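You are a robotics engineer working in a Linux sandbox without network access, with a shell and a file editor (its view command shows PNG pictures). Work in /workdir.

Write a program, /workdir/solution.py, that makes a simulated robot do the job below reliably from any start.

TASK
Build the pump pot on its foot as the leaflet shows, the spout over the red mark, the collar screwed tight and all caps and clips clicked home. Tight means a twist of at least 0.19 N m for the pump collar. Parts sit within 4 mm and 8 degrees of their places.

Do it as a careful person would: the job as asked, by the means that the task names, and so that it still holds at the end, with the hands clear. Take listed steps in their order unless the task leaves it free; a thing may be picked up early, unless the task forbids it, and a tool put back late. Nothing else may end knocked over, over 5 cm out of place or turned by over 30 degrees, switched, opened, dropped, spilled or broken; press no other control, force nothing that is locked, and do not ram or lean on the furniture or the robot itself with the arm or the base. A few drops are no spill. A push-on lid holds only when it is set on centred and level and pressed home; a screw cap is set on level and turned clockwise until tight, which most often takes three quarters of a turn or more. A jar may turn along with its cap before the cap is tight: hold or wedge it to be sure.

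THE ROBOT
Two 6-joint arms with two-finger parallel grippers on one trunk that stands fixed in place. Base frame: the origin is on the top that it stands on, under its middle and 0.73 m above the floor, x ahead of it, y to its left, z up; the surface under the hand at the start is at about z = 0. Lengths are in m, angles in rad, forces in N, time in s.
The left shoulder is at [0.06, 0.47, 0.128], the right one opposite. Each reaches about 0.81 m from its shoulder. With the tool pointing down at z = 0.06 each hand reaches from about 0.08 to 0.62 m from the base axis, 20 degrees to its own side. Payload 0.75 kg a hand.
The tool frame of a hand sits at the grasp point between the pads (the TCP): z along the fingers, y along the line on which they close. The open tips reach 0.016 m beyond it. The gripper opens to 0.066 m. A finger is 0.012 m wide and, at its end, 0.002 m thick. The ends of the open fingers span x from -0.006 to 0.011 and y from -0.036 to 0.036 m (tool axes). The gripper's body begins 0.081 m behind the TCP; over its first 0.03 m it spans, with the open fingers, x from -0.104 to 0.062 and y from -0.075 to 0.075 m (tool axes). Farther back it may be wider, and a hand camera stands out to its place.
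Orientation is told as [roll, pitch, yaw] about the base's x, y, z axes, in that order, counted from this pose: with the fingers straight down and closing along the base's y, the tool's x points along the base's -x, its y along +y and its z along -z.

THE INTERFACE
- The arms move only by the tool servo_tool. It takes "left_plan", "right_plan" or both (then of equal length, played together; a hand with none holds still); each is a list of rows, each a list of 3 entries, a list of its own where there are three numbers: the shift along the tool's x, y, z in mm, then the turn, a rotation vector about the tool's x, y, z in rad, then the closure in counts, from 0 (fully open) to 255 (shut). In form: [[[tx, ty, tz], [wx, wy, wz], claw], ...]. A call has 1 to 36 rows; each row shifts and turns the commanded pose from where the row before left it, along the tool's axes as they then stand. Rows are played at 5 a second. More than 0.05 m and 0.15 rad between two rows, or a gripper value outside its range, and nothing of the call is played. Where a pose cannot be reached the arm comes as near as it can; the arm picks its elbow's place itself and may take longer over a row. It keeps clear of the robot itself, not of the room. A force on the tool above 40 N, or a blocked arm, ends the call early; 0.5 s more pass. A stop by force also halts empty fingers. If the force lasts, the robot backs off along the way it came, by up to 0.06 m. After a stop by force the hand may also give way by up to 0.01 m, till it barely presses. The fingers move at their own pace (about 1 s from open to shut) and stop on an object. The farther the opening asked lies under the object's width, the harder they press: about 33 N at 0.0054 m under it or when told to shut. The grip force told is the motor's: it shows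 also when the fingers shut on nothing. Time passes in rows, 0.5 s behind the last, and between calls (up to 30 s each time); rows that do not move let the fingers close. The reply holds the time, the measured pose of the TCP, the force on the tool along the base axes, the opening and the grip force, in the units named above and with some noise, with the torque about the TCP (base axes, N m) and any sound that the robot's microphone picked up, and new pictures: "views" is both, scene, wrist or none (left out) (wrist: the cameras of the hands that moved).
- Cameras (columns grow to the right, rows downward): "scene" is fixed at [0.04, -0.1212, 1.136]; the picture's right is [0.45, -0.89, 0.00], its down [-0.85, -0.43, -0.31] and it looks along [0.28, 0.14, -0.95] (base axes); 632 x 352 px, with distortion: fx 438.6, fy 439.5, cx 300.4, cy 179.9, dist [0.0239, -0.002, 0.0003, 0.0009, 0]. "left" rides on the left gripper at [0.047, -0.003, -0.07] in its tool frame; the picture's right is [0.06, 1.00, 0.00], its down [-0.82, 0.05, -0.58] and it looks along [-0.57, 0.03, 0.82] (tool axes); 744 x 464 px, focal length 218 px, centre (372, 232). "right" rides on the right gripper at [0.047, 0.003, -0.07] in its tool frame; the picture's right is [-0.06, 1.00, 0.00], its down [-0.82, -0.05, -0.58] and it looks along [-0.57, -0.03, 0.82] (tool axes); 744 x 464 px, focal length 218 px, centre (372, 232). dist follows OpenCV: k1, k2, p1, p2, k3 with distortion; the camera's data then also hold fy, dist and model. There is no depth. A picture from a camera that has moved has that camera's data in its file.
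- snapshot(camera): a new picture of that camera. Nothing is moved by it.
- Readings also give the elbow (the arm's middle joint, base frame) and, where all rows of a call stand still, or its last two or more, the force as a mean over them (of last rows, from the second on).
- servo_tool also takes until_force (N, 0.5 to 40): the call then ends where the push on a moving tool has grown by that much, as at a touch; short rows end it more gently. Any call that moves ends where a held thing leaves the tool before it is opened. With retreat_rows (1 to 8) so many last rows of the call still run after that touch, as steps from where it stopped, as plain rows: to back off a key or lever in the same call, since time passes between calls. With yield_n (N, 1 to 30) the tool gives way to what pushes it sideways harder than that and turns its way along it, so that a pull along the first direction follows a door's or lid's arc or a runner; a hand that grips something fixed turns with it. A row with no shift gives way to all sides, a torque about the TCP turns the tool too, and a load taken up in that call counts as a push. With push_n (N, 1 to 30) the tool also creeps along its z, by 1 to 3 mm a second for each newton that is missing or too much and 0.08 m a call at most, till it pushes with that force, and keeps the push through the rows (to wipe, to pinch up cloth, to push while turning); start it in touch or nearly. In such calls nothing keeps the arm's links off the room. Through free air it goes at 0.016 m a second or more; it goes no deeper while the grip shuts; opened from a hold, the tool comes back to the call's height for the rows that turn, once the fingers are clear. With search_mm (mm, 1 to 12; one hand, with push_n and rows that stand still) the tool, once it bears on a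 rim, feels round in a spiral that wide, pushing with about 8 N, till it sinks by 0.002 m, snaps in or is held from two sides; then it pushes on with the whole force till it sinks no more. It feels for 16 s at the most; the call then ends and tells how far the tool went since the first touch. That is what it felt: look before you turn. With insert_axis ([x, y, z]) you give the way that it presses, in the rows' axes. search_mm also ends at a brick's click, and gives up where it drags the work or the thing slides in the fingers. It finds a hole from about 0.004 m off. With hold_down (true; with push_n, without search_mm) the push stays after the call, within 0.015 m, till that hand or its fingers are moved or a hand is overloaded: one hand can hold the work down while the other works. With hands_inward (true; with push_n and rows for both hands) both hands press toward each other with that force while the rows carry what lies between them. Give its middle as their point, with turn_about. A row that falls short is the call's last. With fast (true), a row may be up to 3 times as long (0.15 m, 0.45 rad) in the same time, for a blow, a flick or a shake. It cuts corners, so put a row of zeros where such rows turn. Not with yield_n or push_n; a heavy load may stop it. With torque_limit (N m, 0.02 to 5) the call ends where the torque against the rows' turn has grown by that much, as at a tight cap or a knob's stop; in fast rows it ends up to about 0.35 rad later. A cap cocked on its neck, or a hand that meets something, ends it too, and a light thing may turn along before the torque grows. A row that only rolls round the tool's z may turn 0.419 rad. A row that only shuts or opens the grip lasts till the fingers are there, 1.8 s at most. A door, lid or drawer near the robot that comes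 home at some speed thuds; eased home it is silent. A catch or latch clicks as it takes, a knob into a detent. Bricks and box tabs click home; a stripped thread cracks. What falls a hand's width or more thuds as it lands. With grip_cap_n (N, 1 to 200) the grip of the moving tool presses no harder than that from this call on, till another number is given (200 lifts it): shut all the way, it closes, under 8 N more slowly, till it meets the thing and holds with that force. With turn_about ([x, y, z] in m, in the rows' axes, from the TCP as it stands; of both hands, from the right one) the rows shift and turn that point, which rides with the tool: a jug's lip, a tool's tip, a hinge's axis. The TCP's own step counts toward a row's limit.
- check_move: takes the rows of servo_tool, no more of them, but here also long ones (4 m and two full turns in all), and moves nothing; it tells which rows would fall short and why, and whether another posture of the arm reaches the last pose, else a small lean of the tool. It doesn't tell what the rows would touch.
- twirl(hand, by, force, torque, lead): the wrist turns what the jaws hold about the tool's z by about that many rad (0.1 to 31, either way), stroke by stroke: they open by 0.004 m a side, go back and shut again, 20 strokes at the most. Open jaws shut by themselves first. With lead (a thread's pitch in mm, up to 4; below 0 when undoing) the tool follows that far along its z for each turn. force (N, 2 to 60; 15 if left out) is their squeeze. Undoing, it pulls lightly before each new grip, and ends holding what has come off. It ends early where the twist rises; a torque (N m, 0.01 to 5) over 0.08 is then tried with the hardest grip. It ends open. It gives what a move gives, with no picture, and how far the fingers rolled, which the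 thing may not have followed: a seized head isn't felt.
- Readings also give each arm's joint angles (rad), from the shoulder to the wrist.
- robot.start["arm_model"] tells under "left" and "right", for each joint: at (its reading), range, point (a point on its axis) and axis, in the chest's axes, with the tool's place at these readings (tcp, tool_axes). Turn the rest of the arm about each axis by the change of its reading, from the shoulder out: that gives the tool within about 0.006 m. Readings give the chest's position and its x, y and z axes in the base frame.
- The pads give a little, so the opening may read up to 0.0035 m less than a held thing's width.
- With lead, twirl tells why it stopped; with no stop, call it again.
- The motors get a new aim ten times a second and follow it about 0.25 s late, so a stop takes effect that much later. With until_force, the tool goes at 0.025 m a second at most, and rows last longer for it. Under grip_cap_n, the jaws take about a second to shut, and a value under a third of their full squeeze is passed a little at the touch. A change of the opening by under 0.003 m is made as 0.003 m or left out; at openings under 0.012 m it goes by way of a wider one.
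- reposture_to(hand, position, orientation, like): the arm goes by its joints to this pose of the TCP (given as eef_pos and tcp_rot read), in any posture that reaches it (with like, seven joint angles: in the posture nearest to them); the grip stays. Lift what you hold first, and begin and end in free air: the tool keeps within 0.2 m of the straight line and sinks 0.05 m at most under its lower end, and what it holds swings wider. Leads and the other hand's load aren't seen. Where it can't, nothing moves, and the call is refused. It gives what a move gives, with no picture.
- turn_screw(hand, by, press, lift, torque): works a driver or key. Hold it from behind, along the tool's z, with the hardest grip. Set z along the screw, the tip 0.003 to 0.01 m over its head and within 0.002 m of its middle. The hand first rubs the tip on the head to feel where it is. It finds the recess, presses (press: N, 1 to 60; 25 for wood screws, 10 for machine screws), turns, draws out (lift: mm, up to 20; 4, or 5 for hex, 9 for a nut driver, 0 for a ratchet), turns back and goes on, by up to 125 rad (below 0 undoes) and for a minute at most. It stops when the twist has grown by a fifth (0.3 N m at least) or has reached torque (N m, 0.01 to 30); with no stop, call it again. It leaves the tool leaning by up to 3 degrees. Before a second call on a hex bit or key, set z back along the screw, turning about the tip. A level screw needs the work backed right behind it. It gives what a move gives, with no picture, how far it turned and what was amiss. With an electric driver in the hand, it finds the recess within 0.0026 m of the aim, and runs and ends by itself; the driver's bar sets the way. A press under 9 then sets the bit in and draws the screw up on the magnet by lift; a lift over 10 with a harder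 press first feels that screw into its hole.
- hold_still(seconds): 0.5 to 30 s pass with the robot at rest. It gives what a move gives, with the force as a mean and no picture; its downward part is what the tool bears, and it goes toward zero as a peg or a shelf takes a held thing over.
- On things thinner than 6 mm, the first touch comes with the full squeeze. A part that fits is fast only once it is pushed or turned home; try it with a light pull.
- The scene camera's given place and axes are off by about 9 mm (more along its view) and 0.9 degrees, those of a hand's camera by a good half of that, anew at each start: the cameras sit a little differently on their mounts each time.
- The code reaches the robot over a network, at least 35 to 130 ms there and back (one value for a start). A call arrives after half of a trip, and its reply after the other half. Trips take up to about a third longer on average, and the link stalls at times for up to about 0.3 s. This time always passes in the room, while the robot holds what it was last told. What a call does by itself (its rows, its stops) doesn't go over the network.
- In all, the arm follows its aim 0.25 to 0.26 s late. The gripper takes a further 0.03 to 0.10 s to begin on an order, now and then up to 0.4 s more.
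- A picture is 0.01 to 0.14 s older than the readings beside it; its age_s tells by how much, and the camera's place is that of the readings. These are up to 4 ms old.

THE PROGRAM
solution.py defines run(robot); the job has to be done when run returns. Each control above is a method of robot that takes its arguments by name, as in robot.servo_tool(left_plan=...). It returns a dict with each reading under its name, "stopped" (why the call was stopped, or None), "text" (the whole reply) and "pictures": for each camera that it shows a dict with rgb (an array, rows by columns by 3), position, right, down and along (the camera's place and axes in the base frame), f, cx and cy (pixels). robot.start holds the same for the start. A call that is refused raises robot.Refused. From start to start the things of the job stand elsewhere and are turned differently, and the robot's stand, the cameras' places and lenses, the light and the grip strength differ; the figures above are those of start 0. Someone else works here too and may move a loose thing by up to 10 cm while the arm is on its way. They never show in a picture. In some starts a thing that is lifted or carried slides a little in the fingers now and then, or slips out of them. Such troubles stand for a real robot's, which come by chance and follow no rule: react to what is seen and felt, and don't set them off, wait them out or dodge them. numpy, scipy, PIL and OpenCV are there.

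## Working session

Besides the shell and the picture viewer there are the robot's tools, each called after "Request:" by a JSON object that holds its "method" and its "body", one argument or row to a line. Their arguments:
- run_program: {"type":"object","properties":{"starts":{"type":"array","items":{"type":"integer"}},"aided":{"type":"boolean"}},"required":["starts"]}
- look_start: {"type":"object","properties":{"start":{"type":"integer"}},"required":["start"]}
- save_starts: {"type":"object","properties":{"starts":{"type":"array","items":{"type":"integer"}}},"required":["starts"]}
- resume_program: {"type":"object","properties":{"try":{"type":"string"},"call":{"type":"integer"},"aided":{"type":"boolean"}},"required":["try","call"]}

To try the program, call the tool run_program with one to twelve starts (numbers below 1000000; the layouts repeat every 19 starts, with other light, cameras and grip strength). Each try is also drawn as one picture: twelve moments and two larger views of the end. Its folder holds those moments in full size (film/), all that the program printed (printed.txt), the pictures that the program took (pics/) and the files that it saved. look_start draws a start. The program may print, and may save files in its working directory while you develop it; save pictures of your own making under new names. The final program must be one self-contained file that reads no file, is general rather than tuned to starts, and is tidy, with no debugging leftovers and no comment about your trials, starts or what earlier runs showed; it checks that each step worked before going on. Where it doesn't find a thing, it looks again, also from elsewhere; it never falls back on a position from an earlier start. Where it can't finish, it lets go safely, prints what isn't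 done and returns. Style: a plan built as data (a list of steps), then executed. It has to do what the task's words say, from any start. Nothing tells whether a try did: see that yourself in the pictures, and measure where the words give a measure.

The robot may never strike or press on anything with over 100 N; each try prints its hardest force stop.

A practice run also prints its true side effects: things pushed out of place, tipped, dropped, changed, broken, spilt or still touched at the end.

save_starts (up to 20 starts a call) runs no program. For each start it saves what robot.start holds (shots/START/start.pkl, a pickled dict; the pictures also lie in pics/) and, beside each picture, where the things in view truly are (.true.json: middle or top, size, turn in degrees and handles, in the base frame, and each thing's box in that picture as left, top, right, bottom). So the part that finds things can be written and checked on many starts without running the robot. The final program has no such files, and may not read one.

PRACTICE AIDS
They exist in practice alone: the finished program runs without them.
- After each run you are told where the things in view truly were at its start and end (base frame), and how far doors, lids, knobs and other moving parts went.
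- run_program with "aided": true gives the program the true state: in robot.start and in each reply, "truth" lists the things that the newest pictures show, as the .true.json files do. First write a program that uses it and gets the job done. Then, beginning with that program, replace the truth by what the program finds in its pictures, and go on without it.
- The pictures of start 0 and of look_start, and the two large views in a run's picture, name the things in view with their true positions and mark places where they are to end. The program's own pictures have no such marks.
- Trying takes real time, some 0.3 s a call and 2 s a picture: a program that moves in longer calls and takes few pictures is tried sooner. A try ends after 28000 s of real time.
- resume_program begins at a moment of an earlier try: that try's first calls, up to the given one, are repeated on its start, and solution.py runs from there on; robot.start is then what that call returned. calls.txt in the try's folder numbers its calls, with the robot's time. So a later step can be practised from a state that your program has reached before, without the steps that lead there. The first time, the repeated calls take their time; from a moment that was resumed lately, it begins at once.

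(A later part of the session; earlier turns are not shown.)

```bash
cd /workdir && cat src/s5_plan.py
```

```text
# ---------------------------------------------------------------- where things are, and ways between them

BACK_OFF = 0.055        # how far behind a grasp the hand comes in from and goes back to
RISE = 0.04             # from how high a part is set down on the table
ROOMY = 0.016           # how much wider than a part the fingers come in
STROKE = 5              # the length of a stroke round the collar, in 24ths of a turn
MAST = Shape([(0, 0), (50, 0), (50, 50), (42, 62), (38, 105), (0, 105)],
             [box(-26, 26, -26, 26, 95, 96) + box(-260, -100, -60, 60, 699, 700)])
ARM_BASE = Shape([(0, 0), (105, 0), (105, 22), (75, 22), (75, 85), (62, 185), (0, 185)])
LEAFLET = Shape(blocks=[[(x, y, z) for x, z in ((9, 124), (9, 138), (160, 400), (210, 400), (210, 124)) for y in (-224, 224)]])
ROOM = Shape(blocks=[box(205, 400, -1200, 1200, 0, 900), box(95, 210, -600, 560, 0, 80), box(-70, 210, -1200, -655, 0, 450),
                     box(-700, 0, -1200, -745, 0, 300), box(-195, -135, -750, -660, 0, 145),
                     box(-700, 210, 600, 1200, 0, 60), box(-260, 210, 620, 1200, 0, 260),
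                     box(-700, 210, 760, 1200, 0, 450)])      # wall, cartons and the neighbours' things, from the shelf
UNSEEN = Shape(blocks=[box(-100, 900, -900, 900, 0, 150), box(-100, 900, 660, 900, 0, 450), box(-100, 900, -900, -660, 0, 450),
                       [(x, y, z) for x, z in ((470, 140), (620, 400), (900, 400), (900, 140)) for y in (-300, 400)]])


@dataclass
class Hold:
    """A way to hold a part at one place."""
    arm: Arm
    grasp: np.ndarray       # the tool in the part's frame
    width: float
    cost: float
    alike: np.ndarray       # the part as the hand takes it, in the frame of the part as it lies
    room: float             # how much wider than the part the fingers come in


def opening_for(width, room):
    return min(width + room, FULL_OPEN)


def best_of(costs, count):
    """The indices of the lowest finite costs."""
    return [np.unravel_index(k, costs.shape) for k in costs.argsort(None)[:count] if np.isfinite(costs.flat[k])]


class Scene:
    def __init__(self, arms):
        self.arms = arms
        self.at = {}        # the pose of each thing that is known and in no hand
        self.held = {}      # arm: (name of the part, the tool in the part's frame)
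        self.room = [(UNSEEN, shift())]
        self.pot = ["foot"]     # the parts that have been put together
        self.doubts = set()     # the things that may not be where they are thought to be
        self.slack = 0.0        # how much of the room that a hand is given round a grasp may be done without

    def other(self, arm):
        return self.arms[arm is self.arms[0]]

    def things(self, but=()):
        return [(PARTS[name].shape, T) for name, T in self.at.items() if name not in but]

    def fixtures(self):
        bases = [(ARM_BASE, shift(*(arm.shoulder + arm.errors[8:11])[:2])) for arm in self.arms]
        return bases + [(MAST, shift())] + self.room

    def move_pot(self, motion):
        for name in self.pot:
            self.at[name] = motion @ self.at[name]

    def load(self, arm):
        """Balls in the tool's frame for the hand as it is, with what it holds."""
        balls = hand_balls(arm.width)
        if arm in self.held:
            name, grasp = self.held[arm]
            points = apply(inv(grasp), PARTS[name].shape.points)
            balls = np.vstack([balls, np.c_[points, np.zeros(len(points))]])
        return balls

    def clearance(self, arm, q, in_hand, things=None, mind_other=True, most=0.03):
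        """The gap between an arm and all else for each row of joint angles, as far as it is under most."""
        middles, radii = arm.balls(q, in_hand)
        gaps = np.minimum(middles[..., 2] - radii, most)
        gaps[:, :4] = most
        corner0, corner1 = middles.min((0, 1)), middles.max((0, 1))
        for shape, T in self.fixtures() + (self.things() if things is None else things):
            middle = apply(T, shape.middle)
            if norm(middle - np.clip(middle, corner0, corner1)) < shape.radius + most + 0.06:
                local = apply(inv(T), middles)
                near = np.maximum(shape.low - local, local - shape.high).max(-1) < radii + most
                near[:, :4] &= shape is not ARM_BASE
                gaps[near] = np.minimum(gaps[near], shape.distance(local[near]) - radii[np.nonzero(near)[1]])
        own = norm(middles[:, 10:, None] - middles[:, None, :3]).min(-1) - radii[10:] - 0.04
        gaps[:, 10:] = np.minimum(gaps[:, 10:], own)
        if mind_other:
            other = self.other(arm)
            centres, sizes = other.balls(other.q, self.load(other))
            near = norm(centres - np.clip(centres, corner0, corner1)) < sizes + most + 0.06
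            for centre, size in zip(centres[near], sizes[near]):
                gaps = np.minimum(gaps, norm(middles - centre) - radii - size)
        return gaps.min(1)

    def route(self, arm, goal, margin=0.02):
        """Waypoints from where the arm is to the goal that keep clear of everything: ways grow from both ends."""
        in_hand = self.load(arm)
        ends = np.array([arm.q, goal])
        end_gaps, end_tools, care = self.clearance(arm, ends, in_hand), arm.tool(ends), 1.0

        def has_room(qs):
            away = norm(arm.tool(qs)[:, None, :3, 3] - end_tools[:, :3, 3])
            needed = np.minimum((end_gaps - 0.002 + 0.15 * care * away).min(1), margin * (0.4 + 0.6 * care))
            return self.clearance(arm, qs, in_hand) > needed

        def is_clear(a, b):
            path = np.linspace(a, b, int(abs(a - b) @ [3, 3, 2, 1, 1, 1] / 0.15) + 3)
            return all(has_room(path[k::3]).all() for k in range(3))

        if is_clear(*ends):
            return [goal]
        ways = [[arm.q]], [[goal]]
        for attempt in range(500):
            wild, care = min(attempt / 40, 1.0), np.clip(1.5 - attempt / 120, 0.1, 1)
            own, others = ways[::1 if attempt % 2 else -1]
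            way = own[int(len(own) * RANDOM.uniform() ** 0.6)]
            T = arm.tool(way[-1])
            moves = (UP * RANDOM.uniform(0, 0.12, (12, 1)) + RANDOM.normal(0, 0.05 * wild, (12, 3))
                     + unit((arm.shoulder - T[:3, 3]) * [1, 1, 0]) * RANDOM.uniform(0, 0.1 * wild, (12, 1)))
            vias = arm.joints(np.array([shift(*move) @ T for move in moves * RANDOM.uniform(0.3, 1.2)]))
            if RANDOM.uniform() < 0.4 * wild:
                toward = arm.home if RANDOM.uniform() < 0.5 else others[0][0]
                vias = way[-1] + (toward - way[-1]) * RANDOM.uniform(0, 1, (12, 6)) * RANDOM.uniform(0.2, 1)
            vias = vias[np.isfinite(vias).all(1)]
            via = next((via for via in vias[has_room(vias)][:2] if is_clear(way[-1], via)), None) if len(vias) else None
            if via is None:
                continue
            own.append(way + [via])
            for other in sorted(others, key=lambda other: norm(other[-1] - via))[:2]:
                if is_clear(via, other[-1]):
                    path = (own[-1] + other[::-1])[::1 if attempt % 2 else -1]
                    for k in range(len(path) - 2, 0, -1):
                        if is_clear(path[k - 1], path[k + 1]):
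                            del path[k]
                    return path[1:]
        raise NoWay(f"the {arm.side} arm has no free way")

    def way_out(self, arm):
        """Where the hand has most room to go with what it has just picked up: straight up, or back as it came."""
        T, back = arm.tool(), -arm.tool()[:3, 2]
        moves = [unit(UP + back * share) * 0.035 for share in (0, 1, 4)]
        qs = [arm.joints(np.array([shift(*move * share) @ T for share in (0.4, 0.7, 1)])) for move in moves]
        gaps = [-1 if np.isnan(q).any() else self.clearance(arm, q, self.load(arm), most=0.015).sum() for q in qs]
        return shift(*moves[np.argmax(gaps)]) @ T

    def go(self, arm, q):
        arm.travel(self.route(arm, q), 0.7 if arm in self.held else 1.0)

    def park(self, arm):
        if abs(arm.q - arm.home)[:3].max() > 0.1:
            self.go(arm, arm.home)

    def rate(self, arm, tools, width, way, things, slack=0.0):
        """The cost of each tool pose, with the ways from it back along the fingers and by the given shift."""
        flat = tools.reshape(-1, 4, 4)
        qs = arm.joints(np.array([flat, flat @ shift(z=-BACK_OFF), shift(*way) @ flat, flat @ shift(z=-0.02),
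                                  shift(z=way[2] / 2) @ flat]))
        q = qs[0]
        strain = (3 * np.exp(-(qs[..., 4] / 0.3) ** 2) + 2 * np.exp((JOINT_LOW[2] - qs[..., 2]) / 0.25)).max(0)
        cost = strain + 0.15 * q[:, 3] ** 2 + 0.04 * q[:, 5] ** 2 + 5 * np.maximum(abs(qs - q).max((0, 2)) - 0.6, 0)
        cost, gap = np.nan_to_num(cost, nan=np.inf), np.full(len(q), np.inf)
        for station in qs:
            live = np.isfinite(cost) & (gap > 0)
            if live.any():
                gap[live] = np.minimum(gap[live], self.clearance(arm, station[live], hand_balls(width), things, False,
                                                                 0.012) + slack + self.slack)
        return np.where(gap > 0, cost + 0.004 / (abs(gap) + 0.002), np.inf).reshape(tools.shape[:-2])

    def rate_grasps(self, arm, name, T, way, room, alike=np.eye(4)):
        """The cost of each grasp of a part at T, with the fingers that much wider than the part."""
        part = PARTS[name]
        costs = np.empty(part.grasps.shape[:2])
        things = self.things([name]) + [(part.shape, T)]
        for width in np.unique(part.widths):
            kinds = part.widths == width
            costs[kinds] = self.rate(arm, T @ alike @ part.grasps[kinds], opening_for(width, room), way, things)
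        return costs + 0.6 * part.slants[:, None] ** 2

    def best_hold(self, name, arm, taking, setting=np.zeros((1, 1)), alike=np.eye(4), room=ROOMY):
        """The cheapest grasp that does at both ends, by their costs."""
        part = PARTS[name]
        total = taking + (setting if part.keyed else setting.min(1, keepdims=True))
        kind, spin = np.unravel_index(total.argmin(), total.shape)
        return Hold(arm, part.grasps[kind, spin], part.widths[kind], total[kind, spin], alike, room)

    def turned_to_suit(self, arm, goal, way):
        """The goal of the held part, turned about its axis as suits the arm best."""
        name, grasp = self.held[arm]
        part = PARTS[name]
        goals = goal @ turn(Z, np.arange(1 if part.keyed else part.spins) * 2 * np.pi / part.spins)
        costs = self.rate(arm, goals @ grasp, opening_for(arm.width, 0.006), way, self.things(), 0.003)
        if not np.isfinite(costs.min()):
            raise NoRoom(f"the hand has no room to set the {name} down")
        moves = np.array([untwist(inv(arm.tool()) @ T) for T in goals @ grasp])
        return goals[(costs + 20 * norm(moves[:, :3]) * (norm((arm.tool() @ inv(grasp) - goal)[:2, 3]) < 0.02)).argmin()]

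    def lying_on(self, name):
        """The loose part, if any, that lies across this one."""
        shape = PARTS[name].shape
        for other, T in self.at.items():
            if other != name and other not in self.pot and PARTS[other].pinches and name not in self.pot:
                points = apply(T, PARTS[other].shape.wire(0.005))
                if T[:3, 2] @ UP < 0.9 and min(shape.distance(apply(inv(shift(z=z) @ self.at[name]), points)).min()
                                               for z in (0.005, 0.01, 0.02)) < 0:
                    return other
        return None

    def screwing_holds(self):
        """A grasp on the tower, and one on the collar for the other hand from which it is free to make a stroke."""
        shoulder, collar = self.at["shoulder"], self.at["collar"]
        tower, part, pairs = PARTS["tower"], PARTS["collar"], []
        for arm in self.arms:
            helper = self.other(arm)
            holding = self.rate(helper, shoulder @ tower.grasps, FULL_OPEN, UP * 0, self.things())
            turning = self.rate_grasps(arm, "collar", collar, UP * 0.02, 0.006)
            turning = np.max([np.roll(turning, k, 1) for k in range(STROKE + 1)], 0)
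            for kind, spin in best_of(turning, 12):
                grasps = part.grasps[kind, np.arange(spin, spin - STROKE - 1, -1)]
                qs = arm.joints(collar @ grasps)
                if not abs(np.diff(qs, axis=0)).max() < 0.8:
                    continue
                middles, radii = arm.balls(qs, hand_balls(FULL_OPEN))
                for index in best_of(holding, 30):
                    centres, sizes = helper.balls(helper.joints(shoulder @ tower.grasps[index]), hand_balls(FULL_OPEN))
                    gap = (norm(middles[:, :, None] - centres) - radii[:, None] - sizes).min()
                    if gap > 0.004:
                        pairs.append((turning[kind, spin] + holding[index] + 0.02 / gap,
                                      Hold(helper, tower.grasps[index], tower.widths[0], 0, np.eye(4), ROOMY),
                                      Hold(arm, grasps[0], part.widths[0], 0, np.eye(4), ROOMY)))
        if not pairs:
            raise Trouble("the hands have no room to screw the collar on")
        return min(pairs, key=lambda pair: pair[0])[1:]

    def free_spots(self, name, rest, count):
        """Poses in which the part can be put on the table, with room round it, where both arms reach."""
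        part = PARTS[name]
        spots = np.c_[RANDOM.uniform((0.12, -0.3), (0.42, 0.3), (600, 2)), np.full(600, 0.006)]
        angles = RANDOM.uniform(0, 2 * np.pi, 600)
        outline = apply(rest, part.shape.points[::len(part.shape.points) // 40 + 1])
        points = (outline @ turn(Z, -angles)[:, :3, :3] + spots[:, None]).reshape(-1, 3)
        room = np.full(len(points), 0.05)
        for shape, T in self.fixtures() + self.things([name]):
            near = norm(points - apply(T, shape.middle)) < shape.radius + 0.05
            room[near] = np.minimum(room[near], shape.distance(apply(inv(T), points[near])))
            if shape.radius < part.shape.radius:
                room.reshape(600, -1)[norm(spots - T[:3, 3]) < norm(outline[:, :2]).max()] = 0
        room = room.reshape(600, -1).min(1)
        order = np.argsort(0.06 * abs(spots[:, 1]) - room + RANDOM.uniform(0, 0.02, 600))
        return [shift(*spots[k, :2]) @ turn(Z, angles[k]) @ rest for k in order if room[k] > 0.01][:count]

    def next_move(self, name, goal=None, ways=None):
        """How to take a part, and where to set it down if it has no goal or no one grasp brings it there."""
        part, starts, stages = PARTS[name], [], []
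        for alike in (np.eye(4),) + part.alike:
            room = ROOMY + 2 * norm(apply(alike, UP * part.shape.high[2])[:2])
            starts += [(arm, alike, room, 40 * (room - ROOMY)
                        + self.rate_grasps(arm, name, self.at[name], UP * part.rise, room, alike)) for arm in self.arms]

        def best_of_stages(starts):
            return min(((hold.cost * (1 if stop is None else 0.5) + further, hold, stop)
                        for arm, alike, room, first in starts for stop, costs, further in stages
                        for hold in [self.best_hold(name, arm, first, costs[arm], alike, room)]),
                       key=lambda move: move[0], default=(np.inf, None, None))

        if goal is not None:
            stages.append((None, {arm: self.rate_grasps(arm, name, goal, way, 0.008) + part.weak
                                  for arm, way in ways.items()}, 0))
        for good_enough in (4.5, 12, 1e9) if not part.tippy or self.slack > 0.005 else ():
            for rest in part.rests:
                for spot in self.free_spots(name, rest, 16) if best_of_stages(starts)[0] > good_enough else []:
                    there = {arm: self.rate_grasps(arm, name, spot, UP * RISE, ROOMY) for arm in self.arms}
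                    onward = best_of_stages([(arm, np.eye(4), ROOMY, there[arm]) for arm in self.arms])[0]
                    if goal is None or np.isfinite(onward):
                        stages.append((spot, there, 1 + (0 if goal is None else onward)))
        cost, hold, stop = best_of_stages(starts)
        if not np.isfinite(cost):
            self.slack += 0.002
            raise Trouble(f"no hand can take the {name}")
        return hold, stop
```

```bash
cd /workdir && cat src/s6_survey.py
```

```text
# ---------------------------------------------------------------- finding things, and calibrating by them

CELL = 0.004
GRID = np.dstack(np.meshgrid(np.arange(-0.06, 0.8, CELL), np.arange(-0.74, 0.74, CELL), indexing="ij"))
TABLE = (GRID[..., 0] > 0) & (GRID[..., 0] < 0.64) & (abs(GRID[..., 1]) < 0.7)
COLOURS = {     # ranges of hue, saturation and brightness, all against the table's colour
    "yellow": ((-88, -74), (0.22, 1.8), (-1.2, 0.9)),
    "gold": ((-84, -64), (0.25, 1.8), (-1.6, 0.9)),
    "orange": ((-27, -11), (0.55, 1.5), (-1.7, 0.5)),
    "red": ((-11, 7), (0.4, 1.5), (-1.7, 0.5)),
    "blue": ((145, 168), (0.33, 1.1), (-1.3, 0.7)),
    "tan": ((-60, -40), (0.17, 0.4), (-0.8, 0.8)),
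    "wood": ((-68, -48), (0.28, 0.9), (-1.2, 0.6)),
    "cream": ((-70, 25), (0.035, 0.19), (-0.8, 0.9)),
    "white": ((-999, 999), (-0.1, 0.1), (0.2, 1.3)),
    "bright": ((-999, 999), (-0.15, 0.15), (0.08, 1.5)),
    "black": ((-999, 999), (-0.14, 0.14), (-2.4, -0.35)),
    "metal": ((-999, 999), (-0.17, 0.17), (-1.2, 1.3)),
}
ON_TABLE = np.array([0.01, 0.01, 0.08, 0.004, 0.004, 0.0004])       # how far a thing may be off: turns and shifts
ASLANT = np.array([0.06, 0.06, 0.06, 0.003, 0.003, 0.004])
ON_POT = np.array([0.015, 0.015, 0.04, 0.0015, 0.0015, 0.001])
PERCHED = np.array([0.1, 0.1, 0.05, 0.002, 0.002, 0.005])
IN_HAND = np.array([0.03, 0.04, 0.02, 0.001, 0.0006, 0.001])
SLID = np.array([0.06, 0.25, 0.05, 0.003, 0.0008, 0.004])
ARM_ERRORS = np.r_[np.full(6, 0.03), np.full(2, 0.006), np.full(3, 0.004), np.full(3, 0.01), np.full(3, 0.005)]


def shades_of(view):
    """Hue, saturation and brightness of each pixel, against those of the table nearby."""
    if view.shades is None:
        logs = np.log((view.rgb + np.float32(10)) / (view.arm.table + 10).astype(np.float32))
        warm, cool, bright = logs[..., 0] - logs[..., 1], logs[..., 2] - logs[..., 1], logs.mean(-1)
        plain = view.free * (np.hypot(warm, cool) < 0.045) * (abs(bright) < 0.55)
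        light, weight = (cv2.blur(cv2.blur(a.astype(np.float32), (75, 75)), (75, 75)) for a in (bright * plain, plain))
        view.shades = np.dstack([np.degrees(np.arctan2(cool, warm)), np.hypot(warm, cool),
                                 bright - light / (weight + 0.03)]).astype(np.float16)
    return view.shades


def likeness(shades, colour):
    """How well each pixel has that colour, from 0 to 1."""
    low, high = np.array(COLOURS[colour], np.float32).T
    squares = ((2 * shades.astype(np.float32) - low - high) / (high - low)) ** 2
    return 1 / (1 + np.square(np.square(squares)) @ np.ones(3, np.float32))


def table_colour(views):
    spots = np.c_[RANDOM.uniform((0.1, -0.35), (0.5, 0.35), (2000, 2)), np.zeros(2000)]
    pixels = [view.project(spots) for view in views]
    return np.median(np.vstack([view.sample(view.rgb, uv)[view.sees(uv)] for view, uv in zip(views, pixels)]), 0)


def evidence(view, colour):
    """A picture that is bright where a thing of that colour may be. Metal shows by its edges and glints."""
    image = likeness(shades_of(view), colour)
    if colour == "metal":
        grey = cv2.GaussianBlur(np.log(view.rgb[..., 1] + np.float32(20)), (0, 0), 0.8)
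        slope = np.hypot(*np.gradient(grey))
        image = cv2.GaussianBlur(image * np.clip(slope / 0.06 - 0.15, 0, 1), (0, 0), 1.2)
    return image


def probes(shape, rest, colour):
    """Points on top of a shape that lies in that pose, and points just beside it."""
    above = apply(inv(rest), UP / 2)
    on = shape.edges(above, shape.radius / 10)[0] if colour == "metal" else shape.wire(shape.radius / 10)
    on = RANDOM.permutation(on[~shape.hides(above, on + 0.002 * unit(above))])
    off = RANDOM.uniform(shape.low - 0.015, shape.high + 0.015, (5000, 3))
    off = apply(rest, off[abs(shape.distance(off) - 0.012) < 0.004])
    off = off[(off[:, 2] > 0) & ~shape.hides(above * 10, apply(inv(rest), off * [1, 1, 0]))]
    return apply(rest, on[:80]), off[:80]


def score_maps(views, colour, patterns):
    """For each pattern of probes, at each cell of the grid: how much more evidence there is on them than off."""
    images = [np.dstack([evidence(view, colour) * view.free, view.free]).astype(np.float32) for view in views]
    layers = {}

    def layer(k):
        total = np.zeros(GRID.shape, np.float32)
        plane = np.array([[0, CELL, GRID[0, 0, 0]], [CELL, 0, GRID[0, 0, 1]], [0, 0, k * CELL], [0, 0, 1]])
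        for view, image in zip(views, images):
            lens = np.array([[view.f, 0, view.centre[0]], [0, view.f, view.centre[1]], [0, 0, 1]])
            H = lens @ inv(view.T)[:3] @ plane
            depth = H[2, 0] * np.arange(GRID.shape[1]) + H[2, 1] * np.arange(len(GRID))[:, None] + H[2, 2]
            weight = (depth > 0.03) / (1 + (depth / 0.4) ** 2)
            total += cv2.warpPerspective(image, H, GRID.shape[1::-1], flags=cv2.WARP_INVERSE_MAP) * weight[..., None]
        return total[..., 0] / (total[..., 1] + 0.15)

    def mean_at(points):
        total = 0
        for i, j, k in np.rint(points / CELL).astype(int):
            layers[k] = layers[k] if k in layers else layer(k)
            total = total + np.roll(layers[k], (-i, -j), (0, 1))
        return total / len(points)

    return np.array([mean_at(on) - mean_at(off) for on, off in patterns])


def best_views(views, shape, T, count=4):
    """The pictures that show most of a shape at T."""
    points = apply(T, shape.points)
    worth = [view.sees(view.project(points)).mean() ** 2 / (0.1 + norm(view.T[:3, 3] - points.mean(0))) for view in views]
    return [views[k] for k in np.argsort(worth)[::-1][:count] if worth[k] > 0.1]


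def match(shape, colour, T, views, spread, frame=None, others=()):
    """Fits a shape, and tells also how much of what shows of it has the colour."""
    found, shares = fit(shape, T, views, spread, frame, others), [np.zeros(15)]
    for view in views:
        _, uv, normals, _ = view.outline(shape, found.T, others)
        if len(uv):
            inside = uv[:, None] + normals[:, None] * np.array([[-2.5], [-1], [0.5]])
            shares.append(likeness(view.pick(shades_of(view), inside), colour).max(1))
    found.colour = np.concatenate(shares).mean()
    return found


def search(part, rests, views, region, riders):
    """The best fit of a part that lies in one of these poses on a cell of the region, under its riders."""
    spins = [turn(Z, np.arange(24 if tilt_of(rest) > 0.1 or part.spins < 3 else 1) * np.pi / 12) for rest in rests]
    poses, scores = [spun @ rest for rest, turns in zip(rests, spins) for spun in turns], 0
    for colour in (part.colour,) + part.cues:
        patterns = [probes(part.shape, rest, colour) for rest in rests]
        scores += region * score_maps(views, colour, [(apply(spun, on), apply(spun, off))
                                                      for (on, off), turns in zip(patterns, spins) for spun in turns])
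    best, worth, top, play = Fit(shift()), 0, scores.max(), 0.003 + 0.08 * part.shape.radius
    for attempt in range(30):
        if not scores.max() > 0.45 * top > 0 or attempt > 5 and best.quality > 0.45:
            break
        k, i, j = np.unravel_index(scores.argmax(), scores.shape)
        T = shift(*GRID[i, j]) @ poses[k]
        found = match(part.shape, part.colour, T, best_views(views, part.shape, T), [0.01, 0.01, 0.13, play, play, 0.0005],
                      others=[(shape, T @ at) for shape, at in riders])
        if found.quality * scores.max() ** 0.5 > worth:
            best, worth = found, found.quality * scores.max() ** 0.5
        alike = [norm(untwist(inv(poses[k]) @ other)[:3]) < 0.3 for other in poses]
        scores[np.array(alike)[:, None, None] & (norm(GRID - GRID[i, j]) < 2.5 * play)] = 0
    return best


def right_way_round(part, T, views, others=()):
    """The pose of a part that looks much the same when it is turned, or lies at a slant on something else."""
    views, middle = best_views(views, part.shape, T, 6), shift(*part.shape.middle)
    if part.key:
        key, body = Shape(blocks=[block * 1000 for block in part.shape.blocks]), Shape(part.shape.profile * 1000)
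        fits = [match(key, part.key, T @ spun, views, [1e-4, 1e-4, 0.1, 3e-4, 3e-4, 3e-4], T, [(body, T), *others])
                for spun in turn(Z, np.arange(24) * np.pi / 12)]
    elif part.keyed:
        halves = [np.eye(4)] + [middle @ turn(axis, np.pi) @ inv(middle) for axis in (X, Y, Z)]
        fits = [match(part.shape, part.colour, T @ half, views, ON_TABLE, others=others) for half in halves]
    else:
        fits = [match(part.shape, part.colour, T, views, spread, others=others) for spread in (ON_TABLE, ASLANT)]
        fits[1].match *= 0.88
    return max(fits, key=lambda found: found.quality).T


def finger_sightings(arm, views):
    """Places an arm's camera by the fingers that it sees; gives where points of them show."""
    in_tool = [copy(view) for view in views]
    for view in in_tool:
        view.T, view.own, view.free = arm.lens(), [], np.ones_like(view.free)
    view = in_tool[0]
    T = fit(fingertips(view.width), np.eye(4), in_tool, [0.015] * 3 + [0.005] * 3, arm.lens()).T
    arm.errors[11:] = untwist(inv(arm.mount) @ inv(T) @ arm.lens())
    points = np.array([(x, side * (view.width / 2 + y), z)
                       for side in (-1, 1) for x, y, z in ((0.003, 0, 0.016), (0, 0.012, -0.03))])
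    return [(view, None, point, view.project(apply(T, point))) for point in points]


def rough_sightings(name, views):
    """Where a thing of a rare colour shows in each picture, while the pictures do not yet agree."""
    part = PARTS[name]
    pattern = [probes(part.shape, shift(), part.colour)]
    maps = np.array([score_maps([view], part.colour, pattern)[0] for view in views]) * TABLE
    votes = sum(cv2.dilate(cv2.blur(scores, (3, 3)), np.ones((15, 15), np.uint8)) for scores in maps)
    spot = GRID.reshape(-1, 2)[cv2.blur(votes, (15, 15)).argmax()]
    maps = (maps * (norm(GRID - spot) < 0.05)).reshape(len(views), -1)
    return [(view, name, np.r_[spot, part.shape.middle[2]],
             view.project(np.r_[GRID.reshape(-1, 2)[scores.argmax()], part.shape.middle[2]]))
            for view, scores in zip(views, maps) if scores.max() > 0.6 * maps.max()]


def calibrate(arms, sightings, blur):
    """Finds the errors of the arms, and the places of things, that explain where the things show in the pictures.

    A sighting is (view, name, point, pixel); the point of a fingertip, which has no name, is in the tool's frame.
    """
    names = sorted({name for _, name, _, _ in sightings if name})
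    groups = []
    for arm in arms:
        own = [(view.q, names.index(name) if name else -1, point, (pixel - view.centre) / view.f)
               for view, name, point, pixel in sightings if view.arm is arm]
        groups.append([np.array(column) for column in zip(*own)])

    def misses(x):
        moves = np.pad(x[34:].reshape(-1, 2), ((0, 1), (0, 1)))
        found = []
        for arm, errors, (qs, which, points, rays) in zip(arms, x[:34].reshape(2, 17), groups):
            cameras = np.where((which < 0)[:, None, None], np.eye(4), arm.tool(qs, errors)) @ arm.lens(errors)
            local = ((points + moves[which] - cameras[:, :3, 3])[:, None] @ cameras[:, :3, :3])[:, 0]
            miss = (local[:, :2] / local[:, 2:] - rays) / (blur / np.maximum(local[:, 2:], 0.15))
            found.append((miss / (1 + (miss ** 2).sum(1, keepdims=True) / 4) ** 0.4).ravel())
        return np.concatenate(found + [x[:34] / np.tile(ARM_ERRORS, 2)])

    x = least_squares(misses, np.r_[arms[0].errors, arms[1].errors, np.zeros(2 * len(names))], x_scale=0.01,
                      max_nfev=30).x
    arms[0].errors, arms[1].errors = x[:34].reshape(2, 17)
    moves = dict(zip(names, x[34:].reshape(-1, 2)))
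    return {name: point[:2] + moves[name] for _, name, point, _ in sightings if name}


SURVEY = np.array([[0.4, 0.2, 1.2, 0.5, 1.6, 1.5], [0.1, 0.0, 1.5, 0.6, 1.6, 1.4], [0.0, -0.7, 2.1, 0.4, 1.4, 2.2],
                   [1.1, 0.1, 1.5, -0.6, 1.5, 1.6], [1.2, 0.4, 1.0, 0.4, 1.8, 1.2], [1.5, 0.6, 0.8, -0.7, 1.7, -1.1],
                   [0.7, -0.1, 1.5, -0.4, 1.9, -1.7], [0.5, -0.6, 2.2, -0.6, 1.6, -1.6],
                   [0.1, -0.2, 1.7, -0.3, 1.6, -1.5]])      # postures from which an arm sees its side of the table
LANDMARKS = ("neck seal", "liner seat", "trim band", "press cap", "ball ring")
ROUND = LANDMARKS + ("pivot cap", "foot", "push plate", "bottom pan", "shoulder", "bellows", "collar")
THINGS = ROUND + ("handle holder", "glass liner", "steel jacket", "riser stand", "riser tube", "spout", "spring")
AREA = Shape([(0, 0), (110, 0), (110, 100), (0, 100)])      # where a thing is looked for that has been moved
SURE = 0.33     # the least quality of a fit that counts as having found a thing


class Eyes:
    """Takes the pictures, and keeps the scene up to date by them."""

    def __init__(self, scene):
        self.scene = scene

    def look(self, arm):
        picture = arm.play([arm.aim], views="wrist")["pictures"][arm.side]
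        other = self.scene.other(arm)
        balls = [np.column_stack(one.balls(one.q, hand_balls(one.width))) for one in (arm, other)]
        return View(picture, arm, np.vstack([balls[0][:4], balls[1]]) + [0, 0, 0, 0.003])

    def look_round(self, arms, stray=0.0):
        views = []
        for arm in arms:
            self.scene.park(self.scene.other(arm))
            for q in SURVEY + RANDOM.uniform(-stray, stray, SURVEY.shape):
                if self.scene.clearance(arm, q[None], self.scene.load(arm)) > 0.01:
                    self.scene.go(arm, q)
                    views.append(self.look(arm))
            self.scene.park(arm)
            views.append(self.look(arm))
        return views

    def look_at(self, shape, T, taken=(), but=(), slant=1.1):
        """A close picture of a shape at T, from another side than those taken already."""
        scene, target, choices = self.scene, apply(T, shape.middle), []
        things = [(other, inv(at) @ T) for other, at in scene.things(but) + scene.room[1:]
                  if norm(apply(at, other.middle) - target) < other.radius + 0.12]
        angles = RANDOM.uniform(0, (2 * np.pi, slant, 2 * np.pi), (400, 3)).T
        tools = shift(*target) @ turn(Z, angles[0]) @ turn(Y, np.pi - angles[1]) @ turn(Z, angles[2])
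        tools = np.array([tool @ shift(0.03, 0, -shape.radius - RANDOM.uniform(0.06, 0.2)) for tool in tools])
        for arm in [arm for arm in scene.arms if arm not in scene.held]:
            qs = arm.joints(tools)
            qs = qs[(qs[:, 4] > 0.4) & (qs[:, 2] > 0.6)]
            for q in qs[scene.clearance(arm, qs, scene.load(arm)) > 0.029][:40] if len(qs) else []:
                eye = (arm.tool(q) @ arm.lens())[:3, 3]
                local = apply(inv(T), eye)
                points = shape.edges(local, shape.radius / 4)[0]
                hidden = np.any([other.hides(apply(into, local), apply(into, points + unit(local - points) * 0.002))
                                 for other, into in things] + [np.zeros(len(points))], 0)
                fresh = min([norm(unit(eye - target) - unit(view.T[:3, 3] - target)) for view in taken] + [0.9])
                choices.append(((1 - hidden.mean()) * (0.2 + fresh) / norm(eye - target) - 0.15 * norm(q - arm.q), arm, q))
        for _, arm, q in sorted(choices, key=lambda choice: -choice[0])[:3]:
            with suppress(NoWay):
                scene.go(arm, q)
                return self.look(arm)
        raise Trouble("no camera gets a view of that place")

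    def locate(self, name, views, spread):
        """Measures a thing where it is thought to be."""
        scene, part = self.scene, PARTS[name]
        held = [(PARTS[other].shape, arm.tool() @ inv(grasp)) for arm, (other, grasp) in scene.held.items()]
        return match(part.shape, part.colour, scene.at[name], views, spread, others=scene.things([name, *scene.doubts]) + held)

    def measure_hold(self, view):
        """Measures how the part sits in the hand, which it may have slid in; gives how well the edges match."""
        name, grasp = self.scene.held[view.arm]
        pad = view.tool @ shift(*PAD)

        def swung(angle, spread=SLID):
            T = pad @ turn(Y, angle) @ inv(grasp @ shift(*PAD))
            return match(PARTS[name].shape, PARTS[name].colour, T, [view], spread, pad, self.scene.things())

        firm, slid = swung(0, IN_HAND), swung(0)
        if slid.quality < 0.45:
            slid = max(slid, *map(swung, (-0.6, -0.4, -0.2, 0.2, 0.4, 0.6)), key=lambda found: found.quality)
        found = slid if slid.quality > 1.15 * firm.quality else firm
        if found.match > 0.25:
            self.scene.held[view.arm] = name, inv(found.T) @ view.tool
        return found.match

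    def measure_seat(self, name, goal, highest, views):
        """Measures a part that has been let go: at its goal, or caught anywhere up to that far above it."""
        def tried(height, spread):
            self.scene.at[name] = shift(z=height) @ goal
            found = self.locate(name, views, spread)
            found.match *= found.count / (found.count + 15) * (1 if spread is ON_POT else 0.83)
            return found

        fits = [tried(0, ON_POT), tried(0, PERCHED)]
        if fits[0].quality < 0.45:
            fits += [tried(height, PERCHED) for height in np.arange(0.008, highest + 0.006, 0.008)]
        found = max(fits, key=lambda found: found.quality)
        self.scene.at[name] = found.T
        return found

    def review(self, view, but):
        """Doubts the things on the table that ought to show well in a picture and do not."""
        scene = self.scene
        for name in set(THINGS) - {but, *scene.pot} - scene.doubts & set(scene.at):
            shape, T = PARTS[name].shape, scene.at[name]
            if norm(T[:3, 3] - view.T[:3, 3]) < 0.5 and view.sees(view.project(apply(T, shape.points))).mean() > 0.5:
                found = self.locate(name, [view], ON_TABLE)
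                if found.count > 50 and found.quality < 0.85 * SURE:
                    scene.doubts.add(name)

    def find(self, name, views, region, rests=None, along=()):
        """Searches a region for a thing and those that go along with it, in the pictures less what else is known."""
        scene, part = self.scene, PARTS[name]
        others = scene.things([name, *along, *scene.doubts])
        known = [thing for thing in scene.fixtures() if thing[0] not in (ROOM, UNSEEN)] + others
        riders = [(PARTS[one].shape, inv(scene.at[name]) @ scene.at[one]) for one in along if one != name]
        cells = np.c_[GRID[region], np.full(region.sum(), 0.01)]
        region = region.copy()
        region[region] = np.min([shape.distance(apply(inv(T), cells))
                                 for shape, T in scene.fixtures() if shape is not UNSEEN], 0) > 0.01
        found = search(part, rests or part.rests, [view.without(known + view.own) for view in views], region, riders)
        if found.quality > SURE and (part.keyed or tilt_of(found.T) > 0.1):
            found.T = right_way_round(part, found.T, views, others)
        return found

    def calibrate_by(self, sightings, blurs, views):
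        for blur in blurs:
            places = calibrate(self.scene.arms, sightings, blur)
        for view in views:
            view.orient()
        for name, place in places.items():
            self.scene.at[name] = pose(turn(Z, yaw_of(self.scene.at.get(name, shift())))[:3, :3], np.r_[place, 0])

    def sightings(self, names, views, play):
        """Where each of these upright things shows in each picture."""
        found = []
        for name in names:
            shape, T = PARTS[name].shape, self.scene.at[name]
            for view in best_views(views, shape, T, 12):
                seen = self.locate(name, [view], [1e-3] * 3 + [play] * 3)
                if seen.match > 0.4 and seen.colour > 0.4 and norm(view.T[:3, 3] - T[:3, 3]) < 0.55:
                    found.append((view, name, apply(T, np.r_[0, 0, shape.middle[2]]),
                                  view.project(apply(seen.T, np.r_[0, 0, shape.middle[2]]))))
        return found

    def survey(self, views):
        """Calibrates the arms by the pictures and finds the things in them."""
        scene, fingers = self.scene, []
        for arm in scene.arms:
            own = [view for view in views if view.arm is arm]
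            fingers += finger_sightings(arm, own[:6])
            for view in own:
                view.orient()
            arm.table = table_colour(own)
        bare = [view.without(view.own) for view in views]
        self.calibrate_by(fingers + sum((rough_sightings(name, bare) for name in LANDMARKS), []), (0.01, 0.003), views)
        for play in (0.006, 0.002):
            self.calibrate_by(fingers + self.sightings(LANDMARKS, views, play), (play / 2, play / 4), views)
        shelf = self.find("shelf", views, TABLE & (GRID[..., 0] > 0.45) & (abs(GRID[..., 1]) < 0.3))
        if shelf.quality < 0.15:
            raise Trouble("the shelf with the leaflet is not to be seen")
        scene.at["shelf"], scene.room = shelf.T, [(ROOM, shelf.T), (LEAFLET, shelf.T)]
        for name in THINGS:
            found = self.find(name, views, TABLE)
            self.note(name, found.T)
            if found.quality < SURE:
                scene.doubts.add(name)
            if name == ROUND[-1]:
                sightings = self.sightings([one for one in ROUND if one not in scene.doubts], views, 0.002)
                self.calibrate_by(fingers + sightings, (0.001, 0.0005), views)

    def note(self, name, T):
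        self.scene.at[name] = T
        self.scene.doubts.discard(name)
        if name == "handle holder" and "handle" not in self.scene.pot:
            self.note("handle", T @ shift(z=0.007))

    def find_again(self, name):
        """Looks for a thing round where it was, then over the whole table; tells whether it is found."""
        scene, views = self.scene, []
        if name not in scene.doubts:
            return True
        for arm in scene.held:
            scene.park(arm)
        if name in scene.pot:       # the pot is known by its widest part
            marker = [one for one in ("foot", "bottom pan", "trim band") if one in scene.pot][-1]
            along, rests = scene.pot, [shift(z=scene.at[marker][2, 3])]
        elif name == "handle" and norm((scene.at[name] - scene.at["handle holder"])[:3, 3]) < 0.015:
            marker, along, rests = "handle holder", [name], None
        else:
            marker, along, rests = name, [], PARTS[name].rests + PARTS[name].fallen
        last = scene.at[marker]
        for reach in (0.14, np.inf):
            if reach < 1:
                for _ in range(3):
                    views.append(self.look_at(AREA, shift(*last[:2, 3]), views, along, 0.6))
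            else:
                views += self.look_round([arm for arm in scene.arms if arm not in scene.held], 0.15)
            found = self.locate(marker, views[:3], ON_TABLE)
            if found.quality < 1.4 * SURE:
                found = self.find(marker, views, TABLE & (norm(GRID - last[:2, 3]) < reach), rests, along)
            if found.quality > SURE:
                break
        else:
            return False
        scene.doubts.discard(name)
        if name in scene.pot:
            scene.move_pot(shift(*(found.T - last)[:2, 3]))
            for one in {"foot", "shoulder"} & set(scene.pot) if norm((found.T - last)[:2, 3]) > 0.005 else ():
                scene.at[one] = right_way_round(PARTS[one], scene.at[one], views, scene.things([one]))
        else:
            self.note(marker, found.T)
        return True
```

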